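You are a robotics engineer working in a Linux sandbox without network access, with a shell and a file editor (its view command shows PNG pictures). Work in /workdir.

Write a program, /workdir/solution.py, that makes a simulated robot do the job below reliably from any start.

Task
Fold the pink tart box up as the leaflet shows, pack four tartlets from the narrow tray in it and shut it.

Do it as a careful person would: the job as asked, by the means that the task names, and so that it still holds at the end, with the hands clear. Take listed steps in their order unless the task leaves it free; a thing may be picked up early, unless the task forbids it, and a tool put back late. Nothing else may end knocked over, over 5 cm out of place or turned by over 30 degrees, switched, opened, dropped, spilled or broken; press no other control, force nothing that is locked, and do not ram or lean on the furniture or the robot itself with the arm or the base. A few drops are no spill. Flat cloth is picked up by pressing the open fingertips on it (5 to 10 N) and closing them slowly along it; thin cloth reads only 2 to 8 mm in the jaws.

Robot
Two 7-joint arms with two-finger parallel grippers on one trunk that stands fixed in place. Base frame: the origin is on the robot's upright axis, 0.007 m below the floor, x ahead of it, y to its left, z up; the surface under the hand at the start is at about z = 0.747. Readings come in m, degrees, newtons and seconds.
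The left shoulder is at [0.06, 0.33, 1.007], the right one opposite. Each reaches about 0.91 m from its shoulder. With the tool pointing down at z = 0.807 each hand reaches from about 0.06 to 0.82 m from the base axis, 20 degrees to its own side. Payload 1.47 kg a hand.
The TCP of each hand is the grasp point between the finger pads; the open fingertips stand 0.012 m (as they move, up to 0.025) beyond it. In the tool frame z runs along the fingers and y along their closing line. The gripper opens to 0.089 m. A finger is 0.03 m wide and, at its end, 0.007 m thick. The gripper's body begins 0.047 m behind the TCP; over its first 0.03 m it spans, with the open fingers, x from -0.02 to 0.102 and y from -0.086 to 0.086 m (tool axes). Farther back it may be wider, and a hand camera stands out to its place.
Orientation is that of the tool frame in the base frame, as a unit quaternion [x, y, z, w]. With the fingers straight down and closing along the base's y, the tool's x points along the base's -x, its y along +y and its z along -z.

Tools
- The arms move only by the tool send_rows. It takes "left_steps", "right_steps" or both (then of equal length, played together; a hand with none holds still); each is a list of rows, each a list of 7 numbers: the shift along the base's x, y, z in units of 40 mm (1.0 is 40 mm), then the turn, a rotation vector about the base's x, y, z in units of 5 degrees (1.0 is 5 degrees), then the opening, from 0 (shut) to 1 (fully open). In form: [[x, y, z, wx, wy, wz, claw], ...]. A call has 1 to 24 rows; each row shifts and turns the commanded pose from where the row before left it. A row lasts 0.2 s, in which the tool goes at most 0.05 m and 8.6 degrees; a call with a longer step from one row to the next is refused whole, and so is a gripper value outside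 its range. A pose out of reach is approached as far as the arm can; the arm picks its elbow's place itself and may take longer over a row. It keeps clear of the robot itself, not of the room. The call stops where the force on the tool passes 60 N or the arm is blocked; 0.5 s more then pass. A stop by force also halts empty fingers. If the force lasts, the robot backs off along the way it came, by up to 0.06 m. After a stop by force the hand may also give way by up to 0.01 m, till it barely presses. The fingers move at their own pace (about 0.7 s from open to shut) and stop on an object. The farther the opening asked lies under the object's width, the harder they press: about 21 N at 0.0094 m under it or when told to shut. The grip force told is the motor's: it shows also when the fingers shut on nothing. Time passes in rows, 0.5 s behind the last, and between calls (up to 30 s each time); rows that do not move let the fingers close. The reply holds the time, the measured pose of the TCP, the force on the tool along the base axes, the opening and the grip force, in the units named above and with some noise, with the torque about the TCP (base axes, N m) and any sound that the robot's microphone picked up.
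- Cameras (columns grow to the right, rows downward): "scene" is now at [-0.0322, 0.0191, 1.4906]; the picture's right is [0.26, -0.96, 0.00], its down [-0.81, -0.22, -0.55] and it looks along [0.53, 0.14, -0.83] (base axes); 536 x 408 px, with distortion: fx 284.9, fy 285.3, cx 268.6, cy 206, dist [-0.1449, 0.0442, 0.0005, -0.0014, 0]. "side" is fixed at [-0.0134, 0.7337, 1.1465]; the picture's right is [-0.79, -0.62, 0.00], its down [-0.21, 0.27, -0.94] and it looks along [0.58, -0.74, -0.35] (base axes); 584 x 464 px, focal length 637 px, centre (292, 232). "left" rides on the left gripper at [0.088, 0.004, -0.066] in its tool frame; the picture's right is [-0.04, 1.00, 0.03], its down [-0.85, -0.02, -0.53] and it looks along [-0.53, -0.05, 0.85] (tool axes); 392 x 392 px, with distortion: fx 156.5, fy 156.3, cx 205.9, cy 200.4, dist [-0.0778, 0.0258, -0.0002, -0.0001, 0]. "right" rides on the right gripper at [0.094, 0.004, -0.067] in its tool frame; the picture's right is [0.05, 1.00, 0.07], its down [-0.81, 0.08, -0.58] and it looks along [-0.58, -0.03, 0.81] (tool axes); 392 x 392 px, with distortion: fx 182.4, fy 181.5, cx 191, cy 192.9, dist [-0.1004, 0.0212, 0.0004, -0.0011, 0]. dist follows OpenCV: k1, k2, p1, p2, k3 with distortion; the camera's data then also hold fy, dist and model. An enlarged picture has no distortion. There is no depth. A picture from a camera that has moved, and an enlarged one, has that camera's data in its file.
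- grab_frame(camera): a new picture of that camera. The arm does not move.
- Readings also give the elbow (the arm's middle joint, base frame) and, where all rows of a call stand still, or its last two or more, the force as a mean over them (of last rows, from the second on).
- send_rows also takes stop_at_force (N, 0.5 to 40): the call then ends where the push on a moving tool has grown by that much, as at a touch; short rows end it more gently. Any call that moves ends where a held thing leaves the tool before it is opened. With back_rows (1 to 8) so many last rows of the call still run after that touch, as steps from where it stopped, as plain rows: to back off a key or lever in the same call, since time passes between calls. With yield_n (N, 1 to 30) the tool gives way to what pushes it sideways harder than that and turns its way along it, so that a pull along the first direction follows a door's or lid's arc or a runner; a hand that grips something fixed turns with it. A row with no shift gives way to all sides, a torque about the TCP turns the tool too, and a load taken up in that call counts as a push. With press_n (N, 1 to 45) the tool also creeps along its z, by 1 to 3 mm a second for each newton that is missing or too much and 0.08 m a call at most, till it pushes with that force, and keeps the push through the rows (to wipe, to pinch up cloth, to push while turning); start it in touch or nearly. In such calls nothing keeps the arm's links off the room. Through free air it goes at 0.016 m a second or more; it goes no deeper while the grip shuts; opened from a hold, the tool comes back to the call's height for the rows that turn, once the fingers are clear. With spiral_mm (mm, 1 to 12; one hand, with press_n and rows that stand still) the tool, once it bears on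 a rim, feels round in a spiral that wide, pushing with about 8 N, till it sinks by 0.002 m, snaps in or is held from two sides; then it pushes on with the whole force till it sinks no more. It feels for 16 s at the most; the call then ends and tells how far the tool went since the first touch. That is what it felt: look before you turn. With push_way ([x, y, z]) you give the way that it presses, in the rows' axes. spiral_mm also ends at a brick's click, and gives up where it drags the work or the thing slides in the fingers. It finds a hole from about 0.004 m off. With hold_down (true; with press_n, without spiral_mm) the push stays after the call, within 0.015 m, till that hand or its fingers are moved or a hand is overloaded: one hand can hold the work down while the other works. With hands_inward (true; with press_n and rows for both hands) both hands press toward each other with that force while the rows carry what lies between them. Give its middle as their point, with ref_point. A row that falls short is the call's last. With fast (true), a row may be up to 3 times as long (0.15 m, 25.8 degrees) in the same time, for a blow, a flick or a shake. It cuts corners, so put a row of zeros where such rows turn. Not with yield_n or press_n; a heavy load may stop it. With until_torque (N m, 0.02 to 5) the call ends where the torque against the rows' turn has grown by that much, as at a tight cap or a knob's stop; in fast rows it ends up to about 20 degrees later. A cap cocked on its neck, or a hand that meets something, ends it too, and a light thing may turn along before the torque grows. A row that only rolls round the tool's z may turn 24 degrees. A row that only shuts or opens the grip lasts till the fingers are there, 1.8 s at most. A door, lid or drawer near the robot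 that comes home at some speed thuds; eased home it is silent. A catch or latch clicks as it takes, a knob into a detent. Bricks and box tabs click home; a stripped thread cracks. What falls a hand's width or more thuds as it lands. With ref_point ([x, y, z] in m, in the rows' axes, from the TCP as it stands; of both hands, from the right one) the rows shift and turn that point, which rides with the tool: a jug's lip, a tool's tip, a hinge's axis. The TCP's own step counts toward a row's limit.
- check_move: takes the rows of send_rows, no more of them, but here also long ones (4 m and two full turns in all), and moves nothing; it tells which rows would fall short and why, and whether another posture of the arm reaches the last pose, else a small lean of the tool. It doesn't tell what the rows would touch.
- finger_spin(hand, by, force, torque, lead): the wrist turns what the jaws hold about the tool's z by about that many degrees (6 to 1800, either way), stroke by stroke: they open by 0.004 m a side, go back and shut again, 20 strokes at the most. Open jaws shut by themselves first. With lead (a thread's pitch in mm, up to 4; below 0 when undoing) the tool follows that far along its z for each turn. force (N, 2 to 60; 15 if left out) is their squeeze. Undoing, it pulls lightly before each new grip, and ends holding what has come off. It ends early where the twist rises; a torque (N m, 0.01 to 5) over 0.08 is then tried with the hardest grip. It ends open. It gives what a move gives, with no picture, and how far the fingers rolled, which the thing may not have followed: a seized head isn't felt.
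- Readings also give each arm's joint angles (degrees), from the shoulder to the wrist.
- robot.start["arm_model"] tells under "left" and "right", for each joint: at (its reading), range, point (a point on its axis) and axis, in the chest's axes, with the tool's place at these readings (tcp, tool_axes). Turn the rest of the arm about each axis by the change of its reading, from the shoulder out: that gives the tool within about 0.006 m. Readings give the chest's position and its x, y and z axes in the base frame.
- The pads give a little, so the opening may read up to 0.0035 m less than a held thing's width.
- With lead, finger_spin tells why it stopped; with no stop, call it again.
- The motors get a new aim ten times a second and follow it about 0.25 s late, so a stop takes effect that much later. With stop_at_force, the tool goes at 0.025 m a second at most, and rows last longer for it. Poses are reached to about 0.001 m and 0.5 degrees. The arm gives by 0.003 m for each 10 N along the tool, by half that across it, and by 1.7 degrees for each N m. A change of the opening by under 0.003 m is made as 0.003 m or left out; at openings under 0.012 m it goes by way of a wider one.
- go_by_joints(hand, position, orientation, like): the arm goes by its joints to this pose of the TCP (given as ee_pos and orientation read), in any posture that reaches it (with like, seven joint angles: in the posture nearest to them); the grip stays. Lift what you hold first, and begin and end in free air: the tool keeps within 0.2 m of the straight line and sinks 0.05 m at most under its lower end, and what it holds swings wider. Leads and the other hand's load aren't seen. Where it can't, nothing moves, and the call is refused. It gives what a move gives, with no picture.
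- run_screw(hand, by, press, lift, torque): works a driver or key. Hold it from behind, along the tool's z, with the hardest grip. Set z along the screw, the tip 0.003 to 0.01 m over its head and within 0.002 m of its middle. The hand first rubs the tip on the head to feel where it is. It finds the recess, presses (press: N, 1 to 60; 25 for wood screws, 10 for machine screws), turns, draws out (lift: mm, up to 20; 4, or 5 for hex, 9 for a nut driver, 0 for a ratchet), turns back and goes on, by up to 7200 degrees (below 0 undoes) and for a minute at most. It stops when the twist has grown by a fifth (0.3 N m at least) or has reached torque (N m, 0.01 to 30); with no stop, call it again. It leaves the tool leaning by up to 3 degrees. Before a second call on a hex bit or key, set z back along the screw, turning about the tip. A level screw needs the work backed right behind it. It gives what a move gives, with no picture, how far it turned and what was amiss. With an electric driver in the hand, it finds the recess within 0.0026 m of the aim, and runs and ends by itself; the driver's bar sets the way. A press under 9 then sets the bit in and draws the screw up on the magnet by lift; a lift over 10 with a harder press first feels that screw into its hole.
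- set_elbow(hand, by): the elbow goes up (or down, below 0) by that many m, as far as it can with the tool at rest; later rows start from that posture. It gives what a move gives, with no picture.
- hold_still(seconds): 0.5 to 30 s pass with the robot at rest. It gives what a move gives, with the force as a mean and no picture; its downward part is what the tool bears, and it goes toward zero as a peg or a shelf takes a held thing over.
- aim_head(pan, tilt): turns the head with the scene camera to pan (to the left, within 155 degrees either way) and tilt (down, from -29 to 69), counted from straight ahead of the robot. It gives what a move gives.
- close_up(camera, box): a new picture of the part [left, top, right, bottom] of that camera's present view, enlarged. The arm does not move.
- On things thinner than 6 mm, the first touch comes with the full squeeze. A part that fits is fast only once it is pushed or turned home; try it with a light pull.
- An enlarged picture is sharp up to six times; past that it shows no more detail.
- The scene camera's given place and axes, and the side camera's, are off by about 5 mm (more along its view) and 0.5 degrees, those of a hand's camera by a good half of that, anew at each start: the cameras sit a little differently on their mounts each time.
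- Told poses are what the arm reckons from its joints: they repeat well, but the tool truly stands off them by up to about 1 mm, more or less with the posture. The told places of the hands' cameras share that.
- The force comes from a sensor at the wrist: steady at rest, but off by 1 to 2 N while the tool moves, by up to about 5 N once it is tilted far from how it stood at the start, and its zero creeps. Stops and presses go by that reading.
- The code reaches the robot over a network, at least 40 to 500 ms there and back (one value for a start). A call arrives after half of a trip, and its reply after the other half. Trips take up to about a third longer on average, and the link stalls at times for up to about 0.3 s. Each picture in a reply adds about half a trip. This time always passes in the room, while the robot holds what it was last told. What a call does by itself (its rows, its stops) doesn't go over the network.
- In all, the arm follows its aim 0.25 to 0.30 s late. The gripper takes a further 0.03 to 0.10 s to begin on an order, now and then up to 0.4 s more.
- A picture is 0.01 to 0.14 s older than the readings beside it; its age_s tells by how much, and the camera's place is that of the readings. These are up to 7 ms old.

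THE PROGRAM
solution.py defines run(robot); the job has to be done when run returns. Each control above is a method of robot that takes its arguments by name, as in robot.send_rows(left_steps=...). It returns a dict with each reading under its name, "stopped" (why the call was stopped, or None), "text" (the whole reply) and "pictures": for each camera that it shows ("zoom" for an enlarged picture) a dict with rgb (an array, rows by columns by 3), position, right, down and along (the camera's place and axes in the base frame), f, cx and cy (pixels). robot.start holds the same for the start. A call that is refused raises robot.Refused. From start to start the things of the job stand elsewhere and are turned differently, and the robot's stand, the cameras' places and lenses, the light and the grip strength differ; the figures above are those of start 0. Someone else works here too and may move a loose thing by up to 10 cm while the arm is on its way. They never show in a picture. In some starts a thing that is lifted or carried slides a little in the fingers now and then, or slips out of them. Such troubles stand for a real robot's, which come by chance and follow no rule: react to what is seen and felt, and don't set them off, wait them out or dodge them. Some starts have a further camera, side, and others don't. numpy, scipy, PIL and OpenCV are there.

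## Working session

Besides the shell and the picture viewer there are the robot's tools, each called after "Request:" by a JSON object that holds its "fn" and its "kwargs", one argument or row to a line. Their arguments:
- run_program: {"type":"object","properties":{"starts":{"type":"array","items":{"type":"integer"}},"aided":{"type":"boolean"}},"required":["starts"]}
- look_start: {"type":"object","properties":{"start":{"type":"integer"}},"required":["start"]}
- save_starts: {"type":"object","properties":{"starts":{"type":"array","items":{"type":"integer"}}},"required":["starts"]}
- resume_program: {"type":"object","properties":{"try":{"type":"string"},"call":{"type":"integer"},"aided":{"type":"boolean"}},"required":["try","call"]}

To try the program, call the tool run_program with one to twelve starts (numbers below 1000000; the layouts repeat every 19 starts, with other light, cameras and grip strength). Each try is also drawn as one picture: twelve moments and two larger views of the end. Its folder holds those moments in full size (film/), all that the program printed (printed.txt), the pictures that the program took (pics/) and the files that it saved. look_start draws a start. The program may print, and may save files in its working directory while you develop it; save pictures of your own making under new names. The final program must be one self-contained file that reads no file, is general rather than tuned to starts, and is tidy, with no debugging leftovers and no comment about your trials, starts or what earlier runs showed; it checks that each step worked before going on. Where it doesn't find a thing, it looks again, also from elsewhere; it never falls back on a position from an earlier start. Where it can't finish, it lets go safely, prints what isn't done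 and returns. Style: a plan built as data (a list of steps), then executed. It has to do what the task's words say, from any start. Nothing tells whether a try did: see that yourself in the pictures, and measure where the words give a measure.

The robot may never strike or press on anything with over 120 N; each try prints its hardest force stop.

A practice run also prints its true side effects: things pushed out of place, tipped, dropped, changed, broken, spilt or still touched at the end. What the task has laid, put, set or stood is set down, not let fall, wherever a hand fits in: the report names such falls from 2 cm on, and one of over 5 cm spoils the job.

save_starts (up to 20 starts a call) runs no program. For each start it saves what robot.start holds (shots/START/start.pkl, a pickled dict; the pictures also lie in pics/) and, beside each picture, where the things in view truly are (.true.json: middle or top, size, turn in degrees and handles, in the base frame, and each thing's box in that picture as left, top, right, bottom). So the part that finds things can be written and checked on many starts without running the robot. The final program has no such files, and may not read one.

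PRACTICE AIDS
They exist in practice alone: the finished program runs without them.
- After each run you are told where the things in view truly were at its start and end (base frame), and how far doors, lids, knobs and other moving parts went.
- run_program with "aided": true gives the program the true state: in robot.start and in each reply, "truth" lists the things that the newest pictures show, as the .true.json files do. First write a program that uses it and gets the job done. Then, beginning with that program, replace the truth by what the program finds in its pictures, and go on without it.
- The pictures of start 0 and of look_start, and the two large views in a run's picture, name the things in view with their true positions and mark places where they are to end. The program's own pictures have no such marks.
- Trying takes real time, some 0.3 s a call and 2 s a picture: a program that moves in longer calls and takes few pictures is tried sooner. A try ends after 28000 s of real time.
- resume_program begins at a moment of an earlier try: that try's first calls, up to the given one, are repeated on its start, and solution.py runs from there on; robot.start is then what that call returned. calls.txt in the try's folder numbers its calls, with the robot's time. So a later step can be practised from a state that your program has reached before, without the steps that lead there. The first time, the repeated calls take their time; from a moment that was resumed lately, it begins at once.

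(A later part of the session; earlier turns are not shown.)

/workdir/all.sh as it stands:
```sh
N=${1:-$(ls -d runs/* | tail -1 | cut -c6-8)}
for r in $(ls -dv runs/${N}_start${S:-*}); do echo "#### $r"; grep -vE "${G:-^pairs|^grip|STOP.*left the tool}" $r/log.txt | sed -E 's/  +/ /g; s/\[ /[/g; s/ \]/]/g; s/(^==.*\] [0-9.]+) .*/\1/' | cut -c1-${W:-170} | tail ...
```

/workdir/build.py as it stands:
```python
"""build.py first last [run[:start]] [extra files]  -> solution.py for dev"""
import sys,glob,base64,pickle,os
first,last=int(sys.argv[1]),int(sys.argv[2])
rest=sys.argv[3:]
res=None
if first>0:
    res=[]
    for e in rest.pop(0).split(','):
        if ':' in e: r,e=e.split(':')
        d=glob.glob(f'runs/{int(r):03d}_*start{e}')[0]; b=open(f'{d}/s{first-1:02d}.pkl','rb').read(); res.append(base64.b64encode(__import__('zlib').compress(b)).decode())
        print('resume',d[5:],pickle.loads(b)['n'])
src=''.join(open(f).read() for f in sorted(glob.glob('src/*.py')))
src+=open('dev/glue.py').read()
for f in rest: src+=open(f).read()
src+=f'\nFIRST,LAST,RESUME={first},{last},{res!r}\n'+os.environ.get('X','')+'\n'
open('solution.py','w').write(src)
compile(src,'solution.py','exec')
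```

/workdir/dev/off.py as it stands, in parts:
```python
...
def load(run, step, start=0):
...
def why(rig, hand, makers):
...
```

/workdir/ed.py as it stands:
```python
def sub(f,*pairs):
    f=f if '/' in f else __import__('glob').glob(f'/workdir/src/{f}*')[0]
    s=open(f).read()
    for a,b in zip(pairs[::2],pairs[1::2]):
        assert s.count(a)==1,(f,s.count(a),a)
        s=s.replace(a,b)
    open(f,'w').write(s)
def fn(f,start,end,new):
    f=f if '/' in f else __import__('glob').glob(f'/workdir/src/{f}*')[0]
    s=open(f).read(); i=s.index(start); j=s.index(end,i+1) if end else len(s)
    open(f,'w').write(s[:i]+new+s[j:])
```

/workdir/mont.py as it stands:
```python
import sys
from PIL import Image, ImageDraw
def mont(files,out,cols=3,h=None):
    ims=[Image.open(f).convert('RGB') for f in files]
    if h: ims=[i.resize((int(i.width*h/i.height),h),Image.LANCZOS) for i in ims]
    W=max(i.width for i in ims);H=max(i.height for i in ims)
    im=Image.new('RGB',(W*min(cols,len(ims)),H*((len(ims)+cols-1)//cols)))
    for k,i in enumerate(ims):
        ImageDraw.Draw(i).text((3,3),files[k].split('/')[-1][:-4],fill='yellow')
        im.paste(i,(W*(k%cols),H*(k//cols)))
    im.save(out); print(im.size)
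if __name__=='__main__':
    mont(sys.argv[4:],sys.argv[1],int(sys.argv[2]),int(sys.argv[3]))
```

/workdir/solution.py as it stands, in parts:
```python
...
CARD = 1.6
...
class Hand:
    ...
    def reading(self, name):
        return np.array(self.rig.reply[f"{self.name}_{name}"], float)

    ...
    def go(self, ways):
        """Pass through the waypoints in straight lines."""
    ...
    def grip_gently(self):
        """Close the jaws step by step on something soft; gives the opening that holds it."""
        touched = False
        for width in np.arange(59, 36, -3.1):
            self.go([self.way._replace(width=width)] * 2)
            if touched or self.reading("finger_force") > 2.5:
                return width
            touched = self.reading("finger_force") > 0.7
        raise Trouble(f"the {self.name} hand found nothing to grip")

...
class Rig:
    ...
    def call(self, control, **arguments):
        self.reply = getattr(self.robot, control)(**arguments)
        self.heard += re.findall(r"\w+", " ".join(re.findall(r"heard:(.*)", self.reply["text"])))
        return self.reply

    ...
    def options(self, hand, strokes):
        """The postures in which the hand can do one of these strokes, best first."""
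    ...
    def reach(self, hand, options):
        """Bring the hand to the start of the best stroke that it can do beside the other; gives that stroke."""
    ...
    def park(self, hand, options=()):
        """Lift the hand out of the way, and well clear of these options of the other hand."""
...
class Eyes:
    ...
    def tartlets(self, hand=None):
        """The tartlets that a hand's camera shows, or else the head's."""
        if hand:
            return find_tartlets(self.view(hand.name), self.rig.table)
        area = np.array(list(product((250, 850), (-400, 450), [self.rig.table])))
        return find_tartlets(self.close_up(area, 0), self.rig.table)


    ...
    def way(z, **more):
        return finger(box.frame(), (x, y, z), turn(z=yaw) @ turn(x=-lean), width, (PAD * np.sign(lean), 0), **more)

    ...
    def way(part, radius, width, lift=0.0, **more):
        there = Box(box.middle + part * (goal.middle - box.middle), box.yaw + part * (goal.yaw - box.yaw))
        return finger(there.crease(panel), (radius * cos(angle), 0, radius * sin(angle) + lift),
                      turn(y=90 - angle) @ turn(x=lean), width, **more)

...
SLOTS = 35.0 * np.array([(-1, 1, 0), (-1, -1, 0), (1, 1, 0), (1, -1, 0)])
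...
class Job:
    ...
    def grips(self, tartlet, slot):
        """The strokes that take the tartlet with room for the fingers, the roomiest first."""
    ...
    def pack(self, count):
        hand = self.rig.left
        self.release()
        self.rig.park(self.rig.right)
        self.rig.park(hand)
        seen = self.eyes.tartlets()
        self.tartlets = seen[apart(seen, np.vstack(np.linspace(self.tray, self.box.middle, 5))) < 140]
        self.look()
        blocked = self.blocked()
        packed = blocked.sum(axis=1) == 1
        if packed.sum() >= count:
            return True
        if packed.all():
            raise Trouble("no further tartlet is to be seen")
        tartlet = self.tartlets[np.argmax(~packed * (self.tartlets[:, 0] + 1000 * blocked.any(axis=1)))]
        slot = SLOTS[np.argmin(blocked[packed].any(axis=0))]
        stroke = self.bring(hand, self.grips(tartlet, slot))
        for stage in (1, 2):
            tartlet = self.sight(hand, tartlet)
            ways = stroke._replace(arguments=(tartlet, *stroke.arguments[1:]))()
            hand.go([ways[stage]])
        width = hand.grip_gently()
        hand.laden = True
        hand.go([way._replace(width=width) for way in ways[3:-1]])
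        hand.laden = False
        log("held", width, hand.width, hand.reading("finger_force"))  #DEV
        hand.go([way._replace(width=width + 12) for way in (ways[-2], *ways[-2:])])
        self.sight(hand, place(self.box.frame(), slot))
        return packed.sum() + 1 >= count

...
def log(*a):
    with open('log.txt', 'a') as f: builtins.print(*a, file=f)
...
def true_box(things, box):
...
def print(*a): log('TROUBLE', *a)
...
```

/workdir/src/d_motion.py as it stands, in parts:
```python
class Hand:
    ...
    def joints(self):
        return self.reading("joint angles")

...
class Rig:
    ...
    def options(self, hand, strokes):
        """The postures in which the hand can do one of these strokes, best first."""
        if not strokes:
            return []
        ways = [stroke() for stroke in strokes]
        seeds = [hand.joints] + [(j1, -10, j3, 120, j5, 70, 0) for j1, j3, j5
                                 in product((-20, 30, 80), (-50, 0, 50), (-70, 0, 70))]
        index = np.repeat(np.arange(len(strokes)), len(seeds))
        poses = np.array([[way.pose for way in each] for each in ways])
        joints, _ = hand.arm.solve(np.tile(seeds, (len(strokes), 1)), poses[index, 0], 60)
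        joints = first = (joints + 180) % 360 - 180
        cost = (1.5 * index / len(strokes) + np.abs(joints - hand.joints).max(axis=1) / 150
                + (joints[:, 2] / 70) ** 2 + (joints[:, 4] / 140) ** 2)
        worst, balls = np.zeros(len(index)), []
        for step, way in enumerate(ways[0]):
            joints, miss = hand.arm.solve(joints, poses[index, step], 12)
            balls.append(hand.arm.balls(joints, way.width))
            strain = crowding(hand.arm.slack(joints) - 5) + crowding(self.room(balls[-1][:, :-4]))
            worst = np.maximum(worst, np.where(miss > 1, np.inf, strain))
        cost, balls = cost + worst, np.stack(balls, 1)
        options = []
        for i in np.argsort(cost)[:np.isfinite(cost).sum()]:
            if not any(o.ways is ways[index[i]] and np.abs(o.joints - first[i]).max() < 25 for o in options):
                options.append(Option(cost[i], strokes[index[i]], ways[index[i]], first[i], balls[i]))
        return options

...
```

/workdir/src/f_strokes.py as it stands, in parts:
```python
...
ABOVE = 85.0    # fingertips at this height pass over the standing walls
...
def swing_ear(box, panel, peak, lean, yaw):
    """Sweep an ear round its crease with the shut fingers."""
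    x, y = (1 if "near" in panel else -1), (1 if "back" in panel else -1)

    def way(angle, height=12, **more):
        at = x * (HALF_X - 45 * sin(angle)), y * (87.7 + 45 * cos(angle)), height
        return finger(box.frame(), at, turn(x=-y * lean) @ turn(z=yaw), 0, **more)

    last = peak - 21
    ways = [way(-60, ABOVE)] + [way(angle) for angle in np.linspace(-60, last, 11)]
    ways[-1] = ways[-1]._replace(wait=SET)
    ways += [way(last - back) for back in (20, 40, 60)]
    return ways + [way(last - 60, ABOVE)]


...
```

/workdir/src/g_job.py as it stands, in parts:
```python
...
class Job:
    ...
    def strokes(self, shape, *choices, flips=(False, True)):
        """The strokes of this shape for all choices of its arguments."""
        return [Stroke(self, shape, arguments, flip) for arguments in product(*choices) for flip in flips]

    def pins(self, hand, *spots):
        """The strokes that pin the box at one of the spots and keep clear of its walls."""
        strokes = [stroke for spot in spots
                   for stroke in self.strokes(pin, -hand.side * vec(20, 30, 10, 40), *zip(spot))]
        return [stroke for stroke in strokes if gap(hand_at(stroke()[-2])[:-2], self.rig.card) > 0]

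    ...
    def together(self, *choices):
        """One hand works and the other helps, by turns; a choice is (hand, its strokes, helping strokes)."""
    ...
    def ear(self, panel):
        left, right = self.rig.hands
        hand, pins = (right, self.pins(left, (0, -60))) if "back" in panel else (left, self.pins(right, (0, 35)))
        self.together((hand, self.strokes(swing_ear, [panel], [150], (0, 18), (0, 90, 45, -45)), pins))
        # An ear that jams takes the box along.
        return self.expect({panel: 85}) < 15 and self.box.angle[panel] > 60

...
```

```bash
cd /workdir && python3 - <<'E'
from ed import *
sub('g_','''        hand, pins = (right, self.pins(left, (0, -60))) if "back" in panel else (left, self.pins(right, (0, 35)))
        self.together((hand, self.strokes(swing_ear, [panel], [150], (0, 18), (0, 90, 45, -45)), pins))
''','''        sweeps = self.strokes(swing_ear, [panel], [150], (0, 18), (0, 90, 45, -45))
        if "back" in panel:
            self.together((right, sweeps, self.pins(left, (0, -60))), (left, sweeps, self.pins(right, (0, 250), (0, 290))))
        else:
            self.together((left, sweeps, self.pins(right, (0, 35))))
''')
E
awk '$1>=660 && $1<=750' runs/081_start25/calls_log.txt | sed -E 's/  +/ /g; s/\[ /[/g; s/ \]/]/g' | cut -d' ' -f1-12 | grep -v go_by; ls runs/081_start25/pics | tail -75 | tr '\n' ' '
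```

```text
663 send_rows 5 L 4.2 [519.1 99.3 816.9] [0.4 1. -0.4] 70.4
665 send_rows 8 L 3.0 [518.1 98.9 782.2] [0.7 0.6 -0.1] 70.4
666 send_rows 2 L 1.6 [518.1 98.8 782.4] [0.6 0.9 -0.3] 59.2
667 send_rows 2 L 1.2 [518.1 98.8 782.4] [0.6 0.6 -0.1] 56.4
668 send_rows 2 L 1.2 [518.1 98.8 782.4] [0.5 0.8 -0.1] 52.4
669 send_rows 2 L 1.3 [518.1 98.8 782.6] [0.4 0.6 0.4] 50.0
670 send_rows 2 L 1.4 [518.4 98.6 782.5] [0.3 1. 1.6] 46.7
671 send_rows 24 L 5.6 [515.1 -232.1 781.7] [0.8 0.6 -0.4] 46.1
672 send_rows 1 L 1.2 [515. -232. 779.9] [1. 0.6 0.4] 46.1
673 send_rows 4 L 2.6 [495. -215.1 839.4] [1. 0.7 -0.1] 54.1
677 send_rows 5 L 3.7 [495.4 -35.5 948.7] [1.1 0.5 -0.4] 54.1
689 send_rows 1 L 2.2 [458. 50.6 864.8] [-0.1 0.5 -0.2] 70.0
694 send_rows 5 L 3.9 [458.2 50.1 814.8] [0. 0. -0.3] 70.0
696 send_rows 8 L 3.1 [458.7 49.8 780.3] [0.1 0.4 -0.1] 70.0
697 send_rows 2 L 1.3 [458.6 49.9 780.2] [0.2 0.4 -0.1] 58.8
698 send_rows 2 L 1.2 [458.6 49.9 780.2] [0. 0.4 -0.1] 55.9
699 send_rows 2 L 1.8 [458.6 49.9 780.2] [0.2 0.5 0.] 52.9
700 send_rows 2 L 1.2 [458.6 49.9 780.3] [0.3 0.3 -0.1] 50.0
701 send_rows 2 L 1.5 [458.7 49.8 780.8] [0.1 0.3 1.1] 46.4
702 send_rows 2 L 1.4 [458.7 50.2 780.6] [0.1 0.5 0.8] 44.0
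703 send_rows 2 L 1.3 [458.7 50.2 781.] [0.2 0.4 0.9] 40.8
704 send_rows 2 L 1.5 [459.1 49.5 781.5] [-0.2 0.6 2.4] 38.8
705 send_rows 23 L 5.4 [518.1 -166.8 779.2] [-0.8 1.4 3.] 38.8
706 send_rows 7 L 3.0 [517.9 -166.3 864.3] [0.1 0.5 -0.6] 49.1
711 send_rows 3 L 4.6 [517.6 -77.6 904.6] [0.1 0.2 -0.4] 49.1
718 send_rows 1 L 1.2 [359.8 58.3 865.8] [0. 0.7 0.] 70.0
736 send_rows 5 L 3.8 [304.1 2.8 817.4] [0. 0.4 -0.4] 70.0
738 send_rows 8 L 3.8 [303.8 1.8 781.8] [-0.1 0.7 0.1] 70.0
739 send_rows 2 L 1.4 [303.9 1.8 781.8] [-0.1 0.8 -0.1] 59.2
740 send_rows 2 L 1.2 [303.9 1.8 781.8] [0. 0.7 -0.1] 55.9
741 send_rows 2 L 1.8 [303.9 1.8 781.8] [0. 0.7 -0.1] 53.2
742 send_rows 2 L 1.2 [303.9 1.8 781.8] [-0.2 0.7 0.2] 50.3
743 send_rows 2 L 1.4 [303.9 1.7 782.3] [-0.2 0.8 1.4] 46.7
744 send_rows 2 L 1.9 [303.8 1.6 782.2] [-0.3 0.8 1.3] 43.5
745 send_rows 23 L 5.6 [515. -169.4 779.6] [-0.4 0.9 1.4] 43.2
746 send_rows 7 L 2.4 [514.8 -169.6 866.7] [0.2 0.6 -0.4] 55.9
749 send_rows 3 L 3.7 [514.5 -79.9 906.1] [-0.1 0.5 -0.3] 55.9
794_right.png 795_left.json 795_left.png 797_left.json 797_left.png 807_left.json 807_left.png 808_zoom.json 808_zoom.png 811_zoom.json 811_zoom.png 812_zoom.json 812_zoom.png 813_left.json 813_left.png 814_right.json 814_right.png 815_zoom.json 815_zoom.png 816_left.json 816_left.png 817_right.json 817_right.png 818_zoom.json 818_zoom.png 819_zoom.json 819_zoom.png 820_left.json 820_left.png 821_right.json 821_right.png 822_zoom.json 822_zoom.png 824_left.json 824_left.png 825_right.json 825_right.png 826_zoom.json 826_zoom.png 827_zoom.json 827_zoom.png 828_left.json 828_left.png 829_right.json 829_right.png 830_zoom.json 830_zoom.png 831_left.json 831_left.png 832_right.json 832_right.png 833_zoom.json 833_zoom.png 834_zoom.json 834_zoom.png 835_left.json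 835_left.png 836_right.json 836_right.png 837_zoom.json 837_zoom.png 838_left.json 838_left.png 839_right.json 839_right.png 840_zoom.json 840_zoom.png 841_zoom.json 841_zoom.png 842_left.json 842_left.png 843_right.json 843_right.png 844_zoom.json 844_zoom.png 
```

```bash
cd /workdir && grep -nE "^ *(69[3-6]|70[4-8]|71[0-9]|72[0-5]|73[5-8]|74[6-8])\b" runs/081_start25/calls.txt | cut -c1-90 | head -40; ls runs/081_start25/pics/*.png | sed 's|.*/||' | awk -F_ '$1>=735 && $1<=812' | tr '\n' ' '
```

```text
693:693 1220.3 s grab_frame
694:694 1222.4 s send_rows
695:695 1222.7 s grab_frame
696:696 1225.5 s send_rows
704:704 1236.7 s send_rows
705:705 1242.1 s send_rows
706:706 1245.1 s send_rows
707:707 1245.4 s grab_frame
708:708 1246.0 s close_up
710:710 1246.7 s grab_frame
711:711 1249.7 s send_rows
712:712 1252.3 s go_by_joints
713:713 1252.6 s close_up
714:714 1253.2 s close_up
715:715 1253.6 s grab_frame
716:716 1254.0 s grab_frame
717:717 1258.9 s go_by_joints
718:718 1260.1 s send_rows
719:719 1260.4 s close_up
720:720 1260.8 s grab_frame
721:721 1261.1 s grab_frame
722:722 1261.9 s grab_frame
723:723 1262.5 s close_up
724:724 1262.9 s grab_frame
725:725 1263.5 s grab_frame
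735:735 1275.2 s grab_frame
736:736 1277.3 s send_rows
737:737 1277.6 s grab_frame
738:738 1281.1 s send_rows
746:746 1298.0 s send_rows
747:747 1298.3 s grab_frame
748:748 1298.9 s close_up
735_right.png 738_zoom.png 739_zoom.png 740_left.png 741_right.png 742_zoom.png 743_zoom.png 744_zoom.png 745_left.png 746_right.png 749_zoom.png 750_left.png 751_right.png 752_left.png 754_left.png 767_left.png 768_zoom.png 769_left.png 770_right.png 773_zoom.png 774_zoom.png 775_left.png 776_right.png 779_zoom.png 780_left.png 781_right.png 782_left.png 783_zoom.png 784_left.png 785_right.png 787_zoom.png 788_zoom.png 789_left.png 790_right.png 792_zoom.png 793_left.png 794_right.png 795_left.png 797_left.png 807_left.png 808_zoom.png 811_zoom.png 812_zoom.png 
```

```bash
cd /workdir/runs/081_start25/pics && python3 /workdir/mont.py /workdir/v/a.png 4 360 743_zoom.png 752_left.png 754_left.png 767_left.png 773_zoom.png 782_left.png 797_left.png 811_zoom.png
```

```text
(1888, 720)
```

View /workdir/v/a.png

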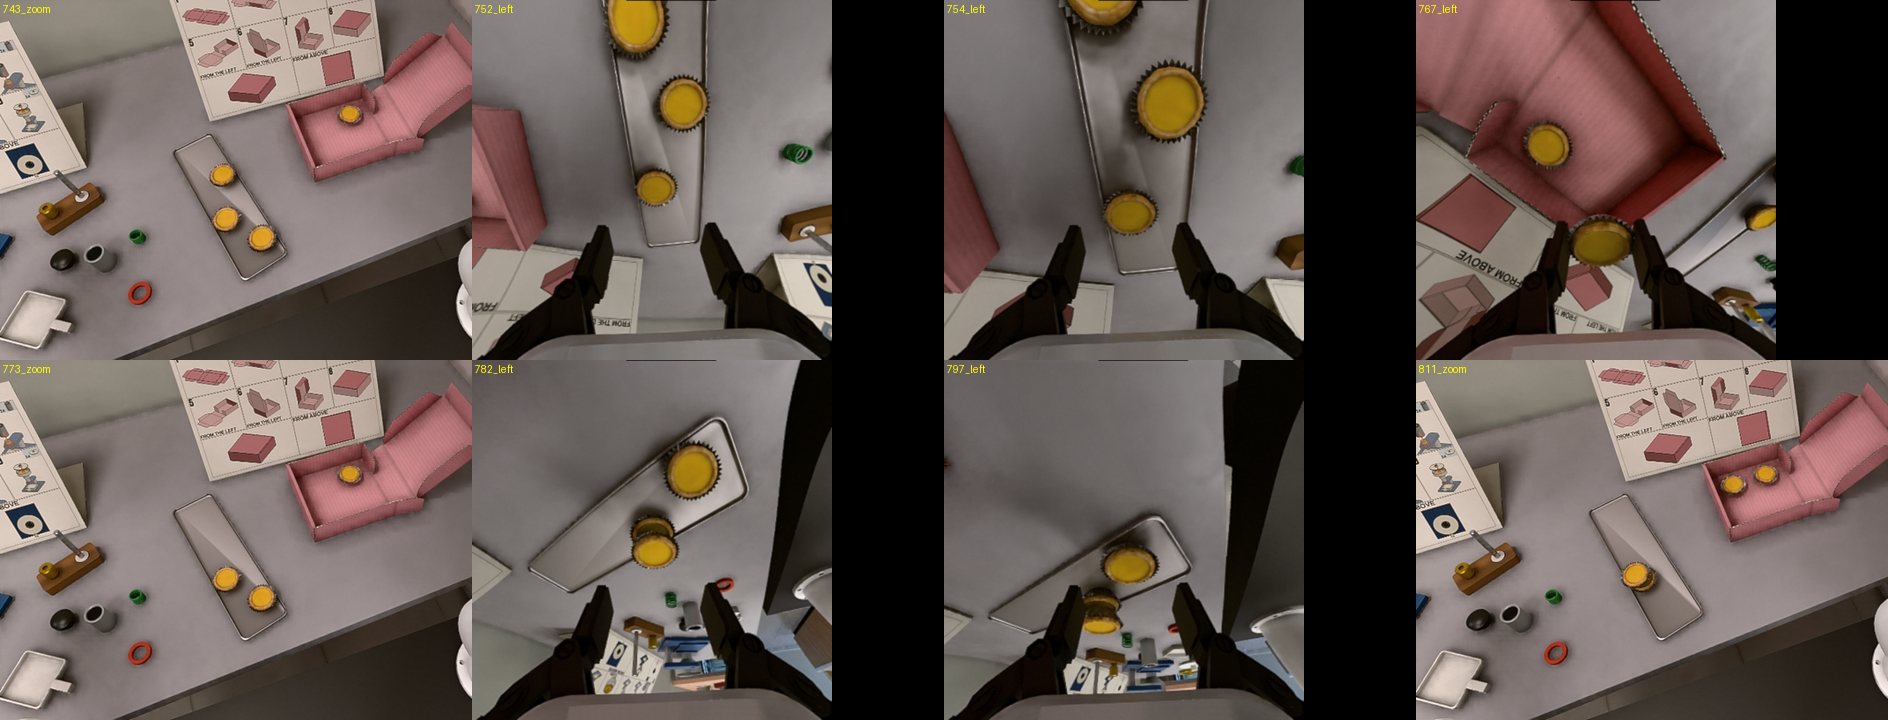

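```bash
cd /workdir && cat > dev/x.py <<'E'

def extra(job):
    rig = job.rig; L, R = rig.hands
    T = [t for t in rig.reply['truth'] if t['name'] == 'tartlet']
    log([np.round(1000 * np.array(t['size']), 1).tolist() for t in T])
    job.box = true_box(rig.reply['truth'], job.box); rig.table = job.box.middle[2] - CARD / 2
    job.tartlets = np.array([1000 * np.array(t['centre']) for t in T])
    rig.park(R)
    for i, low in zip(np.argsort(job.tartlets[:, 0])[:2], (36, 26)):
        stroke = rig.reach(L, rig.options(L, job.grips(job.tartlets[i], SLOTS[3])))
        ways = stroke(); L.go(ways[1:3]); out = []
        for w in np.arange(59, low, -3.1):
            L.go([L.way._replace(width=w)] * 2); g = L.reading('finger_force'); rig.call('hold_still', seconds=0.5)
            out.append(f'{w:.0f}:{L.width:.1f}/{g:.1f}/{L.reading("finger_force"):.1f}')
        log(*out[1:]); L.go([ways[2], ways[2], ways[0]])
E
python3 build.py 0 -1 dev/x.py; sed -i 's/^FIRST,LAST,RESUME=0,-1/FIRST,LAST,RESUME=0,-1/' solution.py; tail -2 solution.py
```

```text
FIRST,LAST,RESUME=0,-1,None
```

Request:
{"fn": "run_program", "kwargs": {
  "starts": [25,26,32,4],
  "aided": true
}}

```text
start 25: the program ran to its end; ended at 76 s after 49 calls; force stops 0; side effects: party tart broken; picture: runs/090_start25/film.png
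truly, at the start (base frame, m): pink tart box middle [0.347, -0.263, 0.746], turned -180.0 degrees; tartlet middle [0.305, 0.009, 0.76], turned 19.0 degrees; pink tart box inside top [0.347, -0.264, 0.747], turned -180.0 degrees; tartlet middle [0.363, 0.063, 0.76], turned 79.0 degrees; tartlet middle [0.53, 0.103, 0.76], turned 53.0 degrees; tartlet middle [0.461, 0.053, 0.76], turned -78.0 degrees; tart box leaflet middle [0.716, -0.154, 0.878], turned -90.0 degrees; pink tart box left side middle [0.46, -0.263, 0.746], turned to -0.0 degrees (shut 90.0, open 0.0); pink tart box left back ear middle [0.459, -0.379, 0.746], turned to 0.0 degrees (shut 90.0, open 0.0); narrow tray middle [0.415, 0.059, 0.749], turned -75.0 degrees; pink tart box left front ear middle [0.459, -0.146, 0.746], turned to -0.0 degrees (shut 90.0, open 0.0); plunger spring middle [0.386, 0.225, 0.758], turned -139.0 degrees; pump plunger middle [0.501, 0.317, 0.805], turned -65.0 degrees; pump barrel middle [0.358, 0.284, 0.771], turned -95.0 degrees; pink tart box back wall middle [0.347, -0.379, 0.746], turned to -0.0 degrees (shut 90.0, open 0.0); pink tart box left lid wing middle [0.451, -0.496, 0.746], turned to 0.0 degrees (shut 90.0, open 0.0)
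truly, at the end (base frame, m): pink tart box middle [0.347, -0.263, 0.746], turned -180.0 degrees; tartlet middle [0.305, 0.009, 0.76], turned 18.0 degrees; pink tart box inside top [0.347, -0.264, 0.747], turned -180.0 degrees; tartlet middle [0.363, 0.063, 0.76], turned 80.0 degrees; tartlet middle [0.53, 0.103, 0.76], turned 53.0 degrees; tartlet middle [0.461, 0.053, 0.76], turned -78.0 degrees; narrow tray middle [0.415, 0.059, 0.749], turned -75.0 degrees; pink tart box inner wall middle [0.346, -0.088, 0.746], turned to -0.0 degrees (shut 90.0, open 0.0); plunger spring middle [0.386, 0.225, 0.758], turned -139.0 degrees; pink tart box wall top middle [0.346, -0.117, 0.746], turned to -0.0 degrees (shut 90.0, open 0.0); seal ring middle [0.283, 0.231, 0.749], turned -106.0 degrees; pink tart box front wall middle [0.346, -0.146, 0.746], turned to -0.0 degrees (shut 90.0, open 0.0); pump barrel middle [0.358, 0.284, 0.771], turned -95.0 degrees; pink tart box left front ear middle [0.459, -0.146, 0.746], turned to -0.0 degrees (shut 90.0, open 0.0); pink tart box right front ear middle [0.234, -0.146, 0.746], turned to -0.0 degrees (shut 90.0, open 0.0); pump plunger middle [0.501, 0.317, 0.805], turned -65.0 degrees
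truly, parts that move: pink tart box left side turns from 90 (shut) to 0 (open) degrees: -0 at the start, -0 to -0 on the way, -0 at the end; pink tart box left back ear turns from 90 (shut) to 0 (open) degrees: 0 at the start, 0 to 0 on the way, 0 at the end; pink tart box left front ear turns from 90 (shut) to 0 (open) degrees: -0 at the start, -0 to -0 on the way, -0 at the end; pink tart box back wall turns from 90 (shut) to 0 (open) degrees: -0 at the start, -0 to -0 on the way, -0 at the end; pink tart box left lid wing turns from 90 (shut) to 0 (open) degrees: 0 at the start, 0 to 0 on the way, 0 at the end; pink tart box inner wall turns from 90 (shut) to 0 (open) degrees: -0 at the start, -0 to -0 on the way, -0 at the end; pink tart box wall top turns from 90 (shut) to 0 (open) degrees: -0 at the start, -0 to -0 on the way, -0 at the end; pink tart box front wall turns from 90 (shut) to 0 (open) degrees: -0 at the start, -0 to -0 on the way, -0 at the end

start 26: the program ran to its end; ended at 80 s after 48 calls; force stops 0; side effects: none; picture: runs/090_start26/film.png
truly, at the start (base frame, m): pink tart box middle [0.547, 0.029, 0.742], turned -159.0 degrees; tartlet middle [0.427, 0.247, 0.757], turned 86.0 degrees; pink tart box inside top [0.547, 0.028, 0.743], turned -159.0 degrees; tartlet middle [0.507, 0.272, 0.757], turned 102.0 degrees; tartlet middle [0.686, 0.292, 0.757], turned -66.0 degrees; tartlet middle [0.6, 0.298, 0.757], turned 44.0 degrees; pink tart box right side middle [0.442, -0.012, 0.742], turned to -0.0 degrees (shut 90.0, open 0.0); pink tart box back wall middle [0.59, -0.079, 0.742], turned to -0.0 degrees (shut 90.0, open 0.0); pink tart box right back ear middle [0.484, -0.12, 0.742], turned to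 0.0 degrees (shut 90.0, open 0.0); pink tart box left side middle [0.652, 0.071, 0.742], turned to 0.0 degrees (shut 90.0, open 0.0); pink tart box front wall middle [0.504, 0.138, 0.742], turned to -0.0 degrees (shut 90.0, open 0.0); pink tart box right front ear middle [0.399, 0.097, 0.742], turned to -0.0 degrees (shut 90.0, open 0.0); pink tart box left back ear middle [0.694, -0.037, 0.742], turned to 0.0 degrees (shut 90.0, open 0.0); pink tart box wall top middle [0.493, 0.165, 0.742], turned to -0.0 degrees (shut 90.0, open 0.0); pink tart box left front ear middle [0.609, 0.179, 0.742], turned to 0.0 degrees (shut 90.0, open 0.0); pink tart box inner wall middle [0.483, 0.192, 0.742], turned to -0.0 degrees (shut 90.0, open 0.0)
truly, at the end (base frame, m): pink tart box middle [0.547, 0.029, 0.742], turned -159.0 degrees; tartlet middle [0.427, 0.247, 0.757], turned 86.0 degrees; pink tart box inside top [0.547, 0.028, 0.743], turned -159.0 degrees; tartlet middle [0.507, 0.272, 0.757], turned 102.0 degrees; tartlet middle [0.686, 0.292, 0.757], turned -66.0 degrees; tartlet middle [0.6, 0.298, 0.757], turned 44.0 degrees; narrow tray middle [0.56, 0.275, 0.746], turned 104.0 degrees; pump barrel middle [0.463, 0.348, 0.766], turned -106.0 degrees; plunger spring middle [0.517, 0.352, 0.754], turned -47.0 degrees; pink tart box inner wall middle [0.483, 0.192, 0.742], turned to -0.0 degrees (shut 90.0, open 0.0); pink tart box wall top middle [0.493, 0.165, 0.742], turned to -0.0 degrees (shut 90.0, open 0.0); pump plunger middle [0.583, 0.407, 0.799], turned -71.0 degrees; pink tart box front wall middle [0.504, 0.138, 0.742], turned to 0.0 degrees (shut 90.0, open 0.0); plunger knob middle [0.464, 0.413, 0.754], turned 50.0 degrees; pink tart box left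 front ear middle [0.609, 0.179, 0.742], turned to 0.0 degrees (shut 90.0, open 0.0); pump parts holder middle [0.575, 0.432, 0.752], turned -71.0 degrees
truly, parts that move: pink tart box right side turns from 90 (shut) to 0 (open) degrees: -0 at the start, -0 to -0 on the way, -0 at the end; pink tart box back wall turns from 90 (shut) to 0 (open) degrees: -0 at the start, -0 to -0 on the way, -0 at the end; pink tart box right back ear turns from 90 (shut) to 0 (open) degrees: 0 at the start, 0 to 0 on the way, 0 at the end; pink tart box left side turns from 90 (shut) to 0 (open) degrees: 0 at the start, 0 to 0 on the way, 0 at the end; pink tart box front wall turns from 90 (shut) to 0 (open) degrees: -0 at the start, -0 to -0 on the way, 0 at the end; pink tart box right front ear turns from 90 (shut) to 0 (open) degrees: -0 at the start, -0 to -0 on the way, -0 at the end; pink tart box left back ear turns from 90 (shut) to 0 (open) degrees: 0 at the start, 0 to 0 on the way, 0 at the end; pink tart box wall top turns from 90 (shut) to 0 (open) degrees: -0 at the start, -0 to -0 on the way, -0 at the end

start 32: the program ran to its end; ended at 65 s after 52 calls; force stops 0; side effects: none; picture: runs/090_start32/film.png
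truly, at the start (base frame, m): pink tart box middle [0.511, -0.254, 0.744], turned 138.0 degrees; tartlet middle [0.507, 0.191, 0.758], turned 43.0 degrees; pink tart box inside top [0.51, -0.255, 0.745], turned 138.0 degrees; tartlet middle [0.435, 0.196, 0.758], turned -133.0 degrees; tartlet middle [0.584, 0.191, 0.758], turned 52.0 degrees; tartlet middle [0.344, 0.195, 0.758], turned 10.0 degrees; narrow tray middle [0.469, 0.18, 0.747], turned 90.0 degrees; pump barrel middle [0.412, 0.308, 0.768], turned -81.0 degrees; plunger spring middle [0.467, 0.293, 0.756], turned -47.0 degrees; pink tart box right side middle [0.427, -0.179, 0.744], turned to -0.0 degrees (shut 90.0, open 0.0); pink tart box right front ear middle [0.505, -0.092, 0.744], turned to -0.0 degrees (shut 90.0, open 0.0); plunger knob middle [0.462, 0.38, 0.756], turned 56.0 degrees; pump plunger middle [0.559, 0.369, 0.801], turned -104.0 degrees; seal ring middle [0.348, 0.357, 0.747], turned -44.0 degrees; pink tart box right back ear middle [0.349, -0.265, 0.744], turned to 0.0 degrees (shut 90.0, open 0.0); pink tart box front wall middle [0.589, -0.168, 0.744], turned to -0.0 degrees (shut 90.0, open 0.0)
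truly, at the end (base frame, m): pink tart box middle [0.511, -0.254, 0.744], turned 138.0 degrees; tartlet middle [0.401, 0.191, 0.758], turned -126.0 degrees; pink tart box inside top [0.51, -0.255, 0.745], turned 138.0 degrees; tartlet middle [0.584, 0.191, 0.758], turned 52.0 degrees; tartlet middle [0.346, 0.196, 0.758], turned 11.0 degrees; tartlet middle [0.507, 0.191, 0.758], turned 43.0 degrees; narrow tray middle [0.469, 0.18, 0.747], turned 90.0 degrees; pump barrel middle [0.412, 0.308, 0.768], turned -81.0 degrees; plunger spring middle [0.467, 0.293, 0.756], turned -47.0 degrees; plunger knob middle [0.462, 0.38, 0.756], turned 56.0 degrees; seal ring middle [0.348, 0.357, 0.747], turned -44.0 degrees; pump plunger middle [0.559, 0.369, 0.801], turned -104.0 degrees; pump parts holder middle [0.566, 0.395, 0.754], turned -104.0 degrees; pump nozzle middle [0.572, 0.421, 0.771], turned -104.0 degrees; drip tray middle [0.35, 0.449, 0.752], turned -97.0 degrees; pink tart box right front ear middle [0.505, -0.092, 0.744], turned to -0.0 degrees (shut 90.0, open 0.0)
truly, parts that move: pink tart box right side turns from 90 (shut) to 0 (open) degrees: -0 at the start, -0 to -0 on the way, -0 at the end; pink tart box right front ear turns from 90 (shut) to 0 (open) degrees: -0 at the start, -0 to -0 on the way, -0 at the end; pink tart box right back ear turns from 90 (shut) to 0 (open) degrees: 0 at the start, 0 to 0 on the way, 0 at the end; pink tart box front wall turns from 90 (shut) to 0 (open) degrees: -0 at the start, -0 to -0 on the way, -0 at the end; pink tart box lid turns from 90 (shut) to 0 (open) degrees: 0 at the start, 0 to 0 on the way, 0 at the end; pink tart box right lid wing turns from 90 (shut) to 0 (open) degrees: 0 at the start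, 0 to 0 on the way, 0 at the end; pink tart box lid flap turns from 90 (shut) to 0 (open) degrees: 0 at the start, 0 to 0 on the way, 0 at the end

start 4: the program ran to its end; ended at 79 s after 54 calls; force stops 0; side effects: party tart broken; picture: runs/090_start4/film.png
truly, at the start (base frame, m): pink tart box middle [0.421, -0.1, 0.746], turned -173.0 degrees; tartlet middle [0.612, 0.142, 0.761], turned -129.0 degrees; pink tart box inside top [0.421, -0.101, 0.747], turned -173.0 degrees; tartlet middle [0.455, 0.144, 0.761], turned 172.0 degrees; tartlet middle [0.525, 0.17, 0.761], turned 168.0 degrees; tartlet middle [0.365, 0.179, 0.761], turned -55.0 degrees; plunger knob middle [0.501, 0.321, 0.759], turned 125.0 degrees; pump barrel middle [0.439, 0.273, 0.771], turned -106.0 degrees; pump plunger middle [0.593, 0.31, 0.804], turned -101.0 degrees; pump nozzle middle [0.603, 0.363, 0.774], turned -101.0 degrees; plunger spring middle [0.5, 0.246, 0.758], turned -74.0 degrees; pump parts holder middle [0.598, 0.336, 0.757], turned -101.0 degrees; drip tray middle [0.357, 0.372, 0.754], turned -47.0 degrees; seal ring middle [0.375, 0.257, 0.749], turned -119.0 degrees; pink tart box left side middle [0.533, -0.086, 0.746], turned to -0.0 degrees (shut 90.0, open 0.0); custard pump stand middle [0.554, 0.5, 0.782], turned -99.0 degrees
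truly, at the end (base frame, m): pink tart box middle [0.421, -0.1, 0.746], turned -173.0 degrees; tartlet middle [0.612, 0.142, 0.761], turned -129.0 degrees; pink tart box inside top [0.421, -0.101, 0.747], turned -173.0 degrees; tartlet middle [0.455, 0.144, 0.761], turned 173.0 degrees; tartlet middle [0.525, 0.17, 0.761], turned 168.0 degrees; tartlet middle [0.365, 0.179, 0.761], turned -54.0 degrees; narrow tray middle [0.504, 0.162, 0.749], turned 84.0 degrees; pink tart box inner wall middle [0.399, 0.074, 0.746], turned to -0.0 degrees (shut 90.0, open 0.0); plunger spring middle [0.5, 0.246, 0.758], turned -74.0 degrees; pump barrel middle [0.439, 0.273, 0.771], turned -106.0 degrees; pink tart box wall top middle [0.403, 0.045, 0.746], turned to -0.0 degrees (shut 90.0, open 0.0); pink tart box left front ear middle [0.519, 0.029, 0.746], turned to -0.0 degrees (shut 90.0, open 0.0); pink tart box front wall middle [0.407, 0.016, 0.746], turned to -0.0 degrees (shut 90.0, open 0.0); seal ring middle [0.375, 0.257, 0.749], turned -119.0 degrees; plunger knob middle [0.501, 0.321, 0.759], turned 125.0 degrees; pump plunger middle [0.593, 0.31, 0.804], turned -101.0 degrees
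truly, parts that move: pink tart box left side turns from 90 (shut) to 0 (open) degrees: -0 at the start, -0 to -0 on the way, -0 at the end; pink tart box inner wall turns from 90 (shut) to 0 (open) degrees: -0 at the start, -0 to -0 on the way, -0 at the end; pink tart box wall top turns from 90 (shut) to 0 (open) degrees: -0 at the start, -0 to -0 on the way, -0 at the end; pink tart box front wall turns from 90 (shut) to 0 (open) degrees: -0 at the start, -0 to -0 on the way, -0 at the end; pink tart box right front ear turns from 90 (shut) to 0 (open) degrees: -0 at the start, -0 to -0 on the way, -0 at the end; pink tart box left front ear turns from 90 (shut) to 0 (open) degrees: -0 at the start, -0 to -0 on the way, -0 at the end
```

```bash
cd /workdir && W=260 bash all.sh
```

```text
#### runs/090_start4
[[48.0, 49.0, 24.0], [48.0, 49.0, 24.0], [48.0, 49.0, 24.0], [48.0, 49.0, 24.0]]




56:56.0/0.0/0.0 53:52.8/0.0/0.1 50:50.0/0.0/0.2 47:46.8/0.2/0.0 43:44.0/1.3/1.0 40:41.2/2.6/2.7 37:39.6/3.3/3.8
56:56.4/0.0/0.0 53:53.2/0.0/0.0 50:49.2/0.0/0.0 47:46.8/1.3/0.3 43:44.0/2.1/2.2 40:41.6/3.0/2.8 37:40.0/4.9/4.9 34:37.6/7.4/7.5 31:35.2/9.2/9.1 28:32.8/10.4/10.4
#### runs/090_start25
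[[50.0, 52.0, 21.0], [50.0, 52.0, 21.0], [50.0, 52.0, 21.0], [50.0, 52.0, 21.0]]
56:55.9/0.0/0.1 53:52.9/0.0/0.1 50:50.0/0.3/0.2 47:46.4/1.5/0.5 43:44.0/1.1/0.8 40:41.1/2.2/2.2 37:38.8/3.5/3.5

56:56.4/0.0/0.0 53:52.4/0.0/0.1 50:49.6/0.1/0.1 47:46.1/0.9/0.3 43:43.5/1.2/1.1 40:41.1/1.3/1.8 37:38.8/3.1/3.3 34:36.4/5.1/5.0 31:34.0/5.4/5.5 28:31.3/7.3/6.6
#### runs/090_start26
[[46.0, 48.0, 21.0], [46.0, 48.0, 21.0], [46.0, 48.0, 21.0], [46.0, 48.0, 21.0]]

56:55.9/0.0/0.1 53:52.8/0.1/0.0 50:49.9/0.0/0.1 47:46.8/0.0/0.1 43:43.9/0.2/0.1 40:40.3/0.8/0.9 37:37.9/1.8/0.6
56:55.7/0.1/0.1 53:52.8/0.1/0.1 50:49.7/0.1/0.1 47:46.8/0.0/0.1 43:43.9/0.7/0.2 40:40.3/1.0/1.1 37:37.9/1.2/1.1 34:36.0/1.7/2.0 31:33.6/3.7/4.2 28:30.5/5.1/5.0
#### runs/090_start32
[[48.0, 50.0, 21.0], [48.0, 50.0, 21.0], [48.0, 50.0, 21.0], [48.0, 50.0, 21.0]]



56:55.9/0.1/0.0 53:52.8/0.1/0.0 50:49.9/0.0/0.1 47:47.3/0.8/0.8 43:44.4/1.3/1.3 40:41.5/4.7/4.5 37:40.0/6.0/6.4
56:55.9/0.1/0.0 53:52.8/0.2/0.0 50:49.9/0.2/0.0 47:46.8/0.0/0.1 43:43.9/0.1/0.1 40:40.8/0.0/0.0 37:36.7/0.0/0.1 34:34.0/0.1/0.0 31:30.7/0.1/0.1 28:28.1/0.0/0.0
```

```bash
cd /workdir
sed -n '/== 15/,/== 19/p' runs/081_start26/log.txt | grep -v '^$' | sed -E 's/  +/ /g' | cut -c1-90; grep -h "nothing to grip\|not where it should" runs/0[78]*/log.txt | wc -l; for s in 0 1 7; do sed -n '/== 15/,/== 19/p' runs/079_start$s/log.txt | grep -E 'TROUBLE' | cut -c1-120; done
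```

```text
== 15 make room before the box True t=967 real=2064 call=519 [501.9 -29.9 742.1] 182.2 ns=
 look 531 0.86 [-0.4 2.6 0.1 -0.2] 
tartlet [690.5 289.2] [7.1]
tartlet [697.3 291.1] [0.4]
held 40.39999999999999 40.800000000000004 0.8
tartlet [538.6 -63.3] [0.3]
== 16 pack tartlet 1 True t=1017 real=2123 call=547 [502.6 -29.4 742.1] 181.8 ns=89 fs=89 
tartlet [602.9 289.1] [7.9]
tartlet [610.3 291.9] [0.5]
TROUBLE pack tartlet 2: the left hand found nothing to grip
tartlet [602.9 288.4] [7.]
tartlet [609.6 290.8] [0.3]
 STOP stopped in row 2 (left hand): the held thing left the tool; the commanded pose is no
 STOP stopped in row 2 (left hand): the held thing left the tool; the commanded pose is no
 STOP stopped in row 24 (left hand): the held thing left the tool; the commanded pose is n
TROUBLE pack tartlet 2: the left hand stopped in row 24 (left hand): the held thing left t
== 17 pack tartlet 2 True t=1104 real=2243 call=610 [502.7 -29.8 742.1] 181.8 ns=89 fs=89 
tartlet [513.7 256.9] [5.7]
tartlet [519. 258.9] [0.6]
 STOP stopped in row 2 (left hand): the held thing left the tool; the commanded pose is no
TROUBLE pack tartlet 3: the left hand found nothing to grip
tartlet [513.9 256.6] [5.8]
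tartlet [519.3 258.5] [0.6]
held 37.29999999999999 37.900000000000006 1.3
tartlet [468.9 -65.6] [1.3]
== 18 pack tartlet 3 True t=1180 real=2340 call=664 [502.9 -29.6 742.1] 181.7 ns=89 fs=89 
tartlet [436.5 226.4] [4.5]
tartlet [440.9 227.3] [0.9]
 STOP stopped in row 2 (left hand): the held thing left the tool; the commanded pose is no
held 37.29999999999999 37.900000000000006 0.8
tartlet [466.8 4.3] [0.4]
== 19 pack tartlet 4 True t=1224 real=2395 call=692 [502.8 -29.7 742.1] 181.7 ns=89 fs=89 
5
```

```bash
cd /workdir && python3 - <<'E'
from ed import *
sub('d_','np.arange(59, 36, -3.1)','np.arange(56, 33, -3.1)','self.reading("finger_force") > 2.5','self.reading("finger_force") > 1.8','self.reading("finger_force") > 0.7','self.reading("finger_force") > 0.5')
sub('g_','''        hand.go([way._replace(width=width) for way in ways[3:-1]])
        hand.laden = False
''','''        hand.go([way._replace(width=width) for way in ways[3:-2]])
        hand.laden = False
        hand.go([ways[-2]._replace(width=width)])
''','way._replace(width=width + 12) for way in (ways[-2], *ways[-2:])','way._replace(width=60) for way in (ways[-2], *ways[-2:])')
E
cat > final.py <<'E'
"""final.py -> solution.py without any dev line"""
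import glob,re
src=''.join(open(f).read() for f in sorted(glob.glob('src/*.py')))
src=''.join(l for l in src.splitlines(True) if '#DEV' not in l)
src=re.sub(r'\n{4,}','\n\n\n',src).rstrip()+'\n'
compile(src,'solution.py','exec'); open('solution.py','w').write(src); print(len(src.splitlines()),'lines')
E
python3 dev/p1.py 81 20,22,25,33 4 9 2>&1 | cut -c1-200 | tail; python3 build.py 0 20
```

```text
20 [ 513. -175.] 182 (14s)
22 [ 405. -220.] 182 4:FAIL 9?>420,-160,182 (48s)
25 [ 421. -288.] 182 9?>466,-228,182 (23s)
33 [ 448. -255.] 182 (15s)
```

```bash
cd /workdir && python3 dev/p1.py 81 22 4 4 2>&1 | cut -c1-200 | tail -5; cat > dev/t.py <<'E'
import sys
exec(open('/workdir/dev/off.py').read())
for s in (22,25,33,28):
  job,rig,f=load(81,3,s)
  L,R=rig.hands
  for h in (L,R):
    for lean in (0,10,18):
        print(s,h.name,lean,[(lambda o:(round(o[0].cost,1)) if o else None)(rig.options(h,job.strokes(swing_ear,['near back ear'],[150],[lean],[y]))) for y in (0,90,45,-45)])
job,rig,f=load(81,3,22); L,R=rig.hands
for h in (L,R): why(rig,h,job.strokes(swing_ear,['near back ear'],[150],[0],(0,90,45,-45)))
E
python3 dev/t.py 2>&1 | sed 's/np.float64//g' | cut -c1-200
```

```text
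    pairs 6.9 right swing_ear(150,18,-45) pin(-20,0,-60) gap 24.0
    pairs 6.9 right swing_ear(150,18,-45) pin(-20,0,-60) gap 24.0
4 turn in the near back ear TROUBLE the hands do not both fit at the box
22 [ 405. -220.] 182 4:FAIL (32s)
22 left 0 [None, None, None, None]
22 left 10 [None, None, None, None]
22 left 18 [None, None, None, None]
22 right 0 [None, None, None, None]
22 right 10 [None, None, None, None]
22 right 18 [None, None, None, (5.1)]
25 left 0 [None, None, None, None]
25 left 10 [None, None, None, None]
25 left 18 [None, None, None, None]
25 right 0 [None, None, None, None]
25 right 10 [(10.1), (7.3), (7.1), (7.8)]
25 right 18 [(6.8), (6.2), (6.6), (6.4)]
33 left 0 [None, None, None, None]
33 left 10 [None, None, None, None]
33 left 18 [None, None, None, None]
33 right 0 [(8.5), (10.1), None, None]
33 right 10 [(7.0), (6.5), (7.1), (8.0)]
33 right 18 [(5.9), (5.3), (5.6), (6.0)]
28 left 0 [None, None, None, None]
28 left 10 [None, None, None, None]
28 left 18 [None, None, None, None]
28 right 0 [(6.4), (6.0), (6.2), (6.5)]
28 right 10 [(5.8), (5.2), (5.5), (5.9)]
28 right 18 [(5.1), (4.5), (4.8), (5.2)]
       left 0 False reach=-11@5 slack=-1@3
       left 1 True reach=-11@5 slack=-1@5
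       left 2 False reach=-11@5 slack=-1@5
       left 3 True reach=-11@5 slack=-0@3
       left 4 False reach=-11@5 slack=-1@5
       left 5 True reach=-8@4 slack=-0@3
       right 0 False slack=-11@1
       right 1 True slack=-10@1 wall=10@0
       right 2 False slack=-9@1 wall=-2@0
       right 3 True slack=-9@1 wall=-9@6
       right 4 False slack=-10@1
       right 5 True slack=-9@1 wall=2@0
```

```bash
cd /workdir && python3 - <<'E'
from ed import *
sub('d_','''        worst, balls = np.zeros(len(index)), []
''','''        # There is no room over the table to turn the forearm right over.
        worst, balls = np.where(np.abs(joints[:, 4]) > 135, np.inf, 0), []
''')
sub('f_','ways = [way(-60, ABOVE)] + [way(angle) for angle in np.linspace(-60, last, 11)]','ways = [way(-48, ABOVE)] + [way(angle) for angle in np.linspace(-48, last, 11)]')
sub('g_','''        sweeps = self.strokes(swing_ear, [panel], [150], (0, 18), (0, 90, 45, -45))
        if "back" in panel:
            self.together((right, sweeps, self.pins(left, (0, -60))), (left, sweeps, self.pins(right, (0, 250), (0, 290))))
        else:
            self.together((left, sweeps, self.pins(right, (0, 35))))
''','''        hand, pins = (right, self.pins(left, (0, -60))) if "back" in panel else (left, self.pins(right, (0, 35)))
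        self.together((hand, self.strokes(swing_ear, [panel], [150], (0, 14, 26), (0, 90, 45, -45)), pins))
''')
E
python3 dev/p1.py 81 20,22,25,33 4 20 2>&1 | cut -c1-200 | tail & python3 dev/p1.py 79 3,6,1,7 1 20 2>&1 | cut -c1-200 | tail; wait; python3 build.py 0 20
```

```text
20 [ 513. -175.] 182 10>498,-75,182 (41s)
22 [ 405. -220.] 182 4?>420,-260,182 9?>420,-160,182 10>420,-120,182 12?>420,-200,182 15>465,-160,182 (89s)
25 [ 421. -288.] 182 9?>466,-228,182 10>436,-168,182 15>481,-208,182 (57s)
33 [ 448. -255.] 182 10>493,-155,178 15>493,-175,182 (57s)
3 [ 449. -175.] 158 2>419,-215,182 4?>419,-255,182 9?>419,-155,182 10>419,-115,182 12?>419,-195,182 15>464,-155,182 (88s)
6 [ 346. -263.] 180 2>421,-283,182 9?>451,-223,182 10>436,-183,182 15>481,-203,182 (52s)
1 [ 572. -134.] 170 2>512,-174,182 10>512,-94,182 (59s)
7 [547.  29.] 201 2>517,-51,182 10>502,-31,182 (55s)
```

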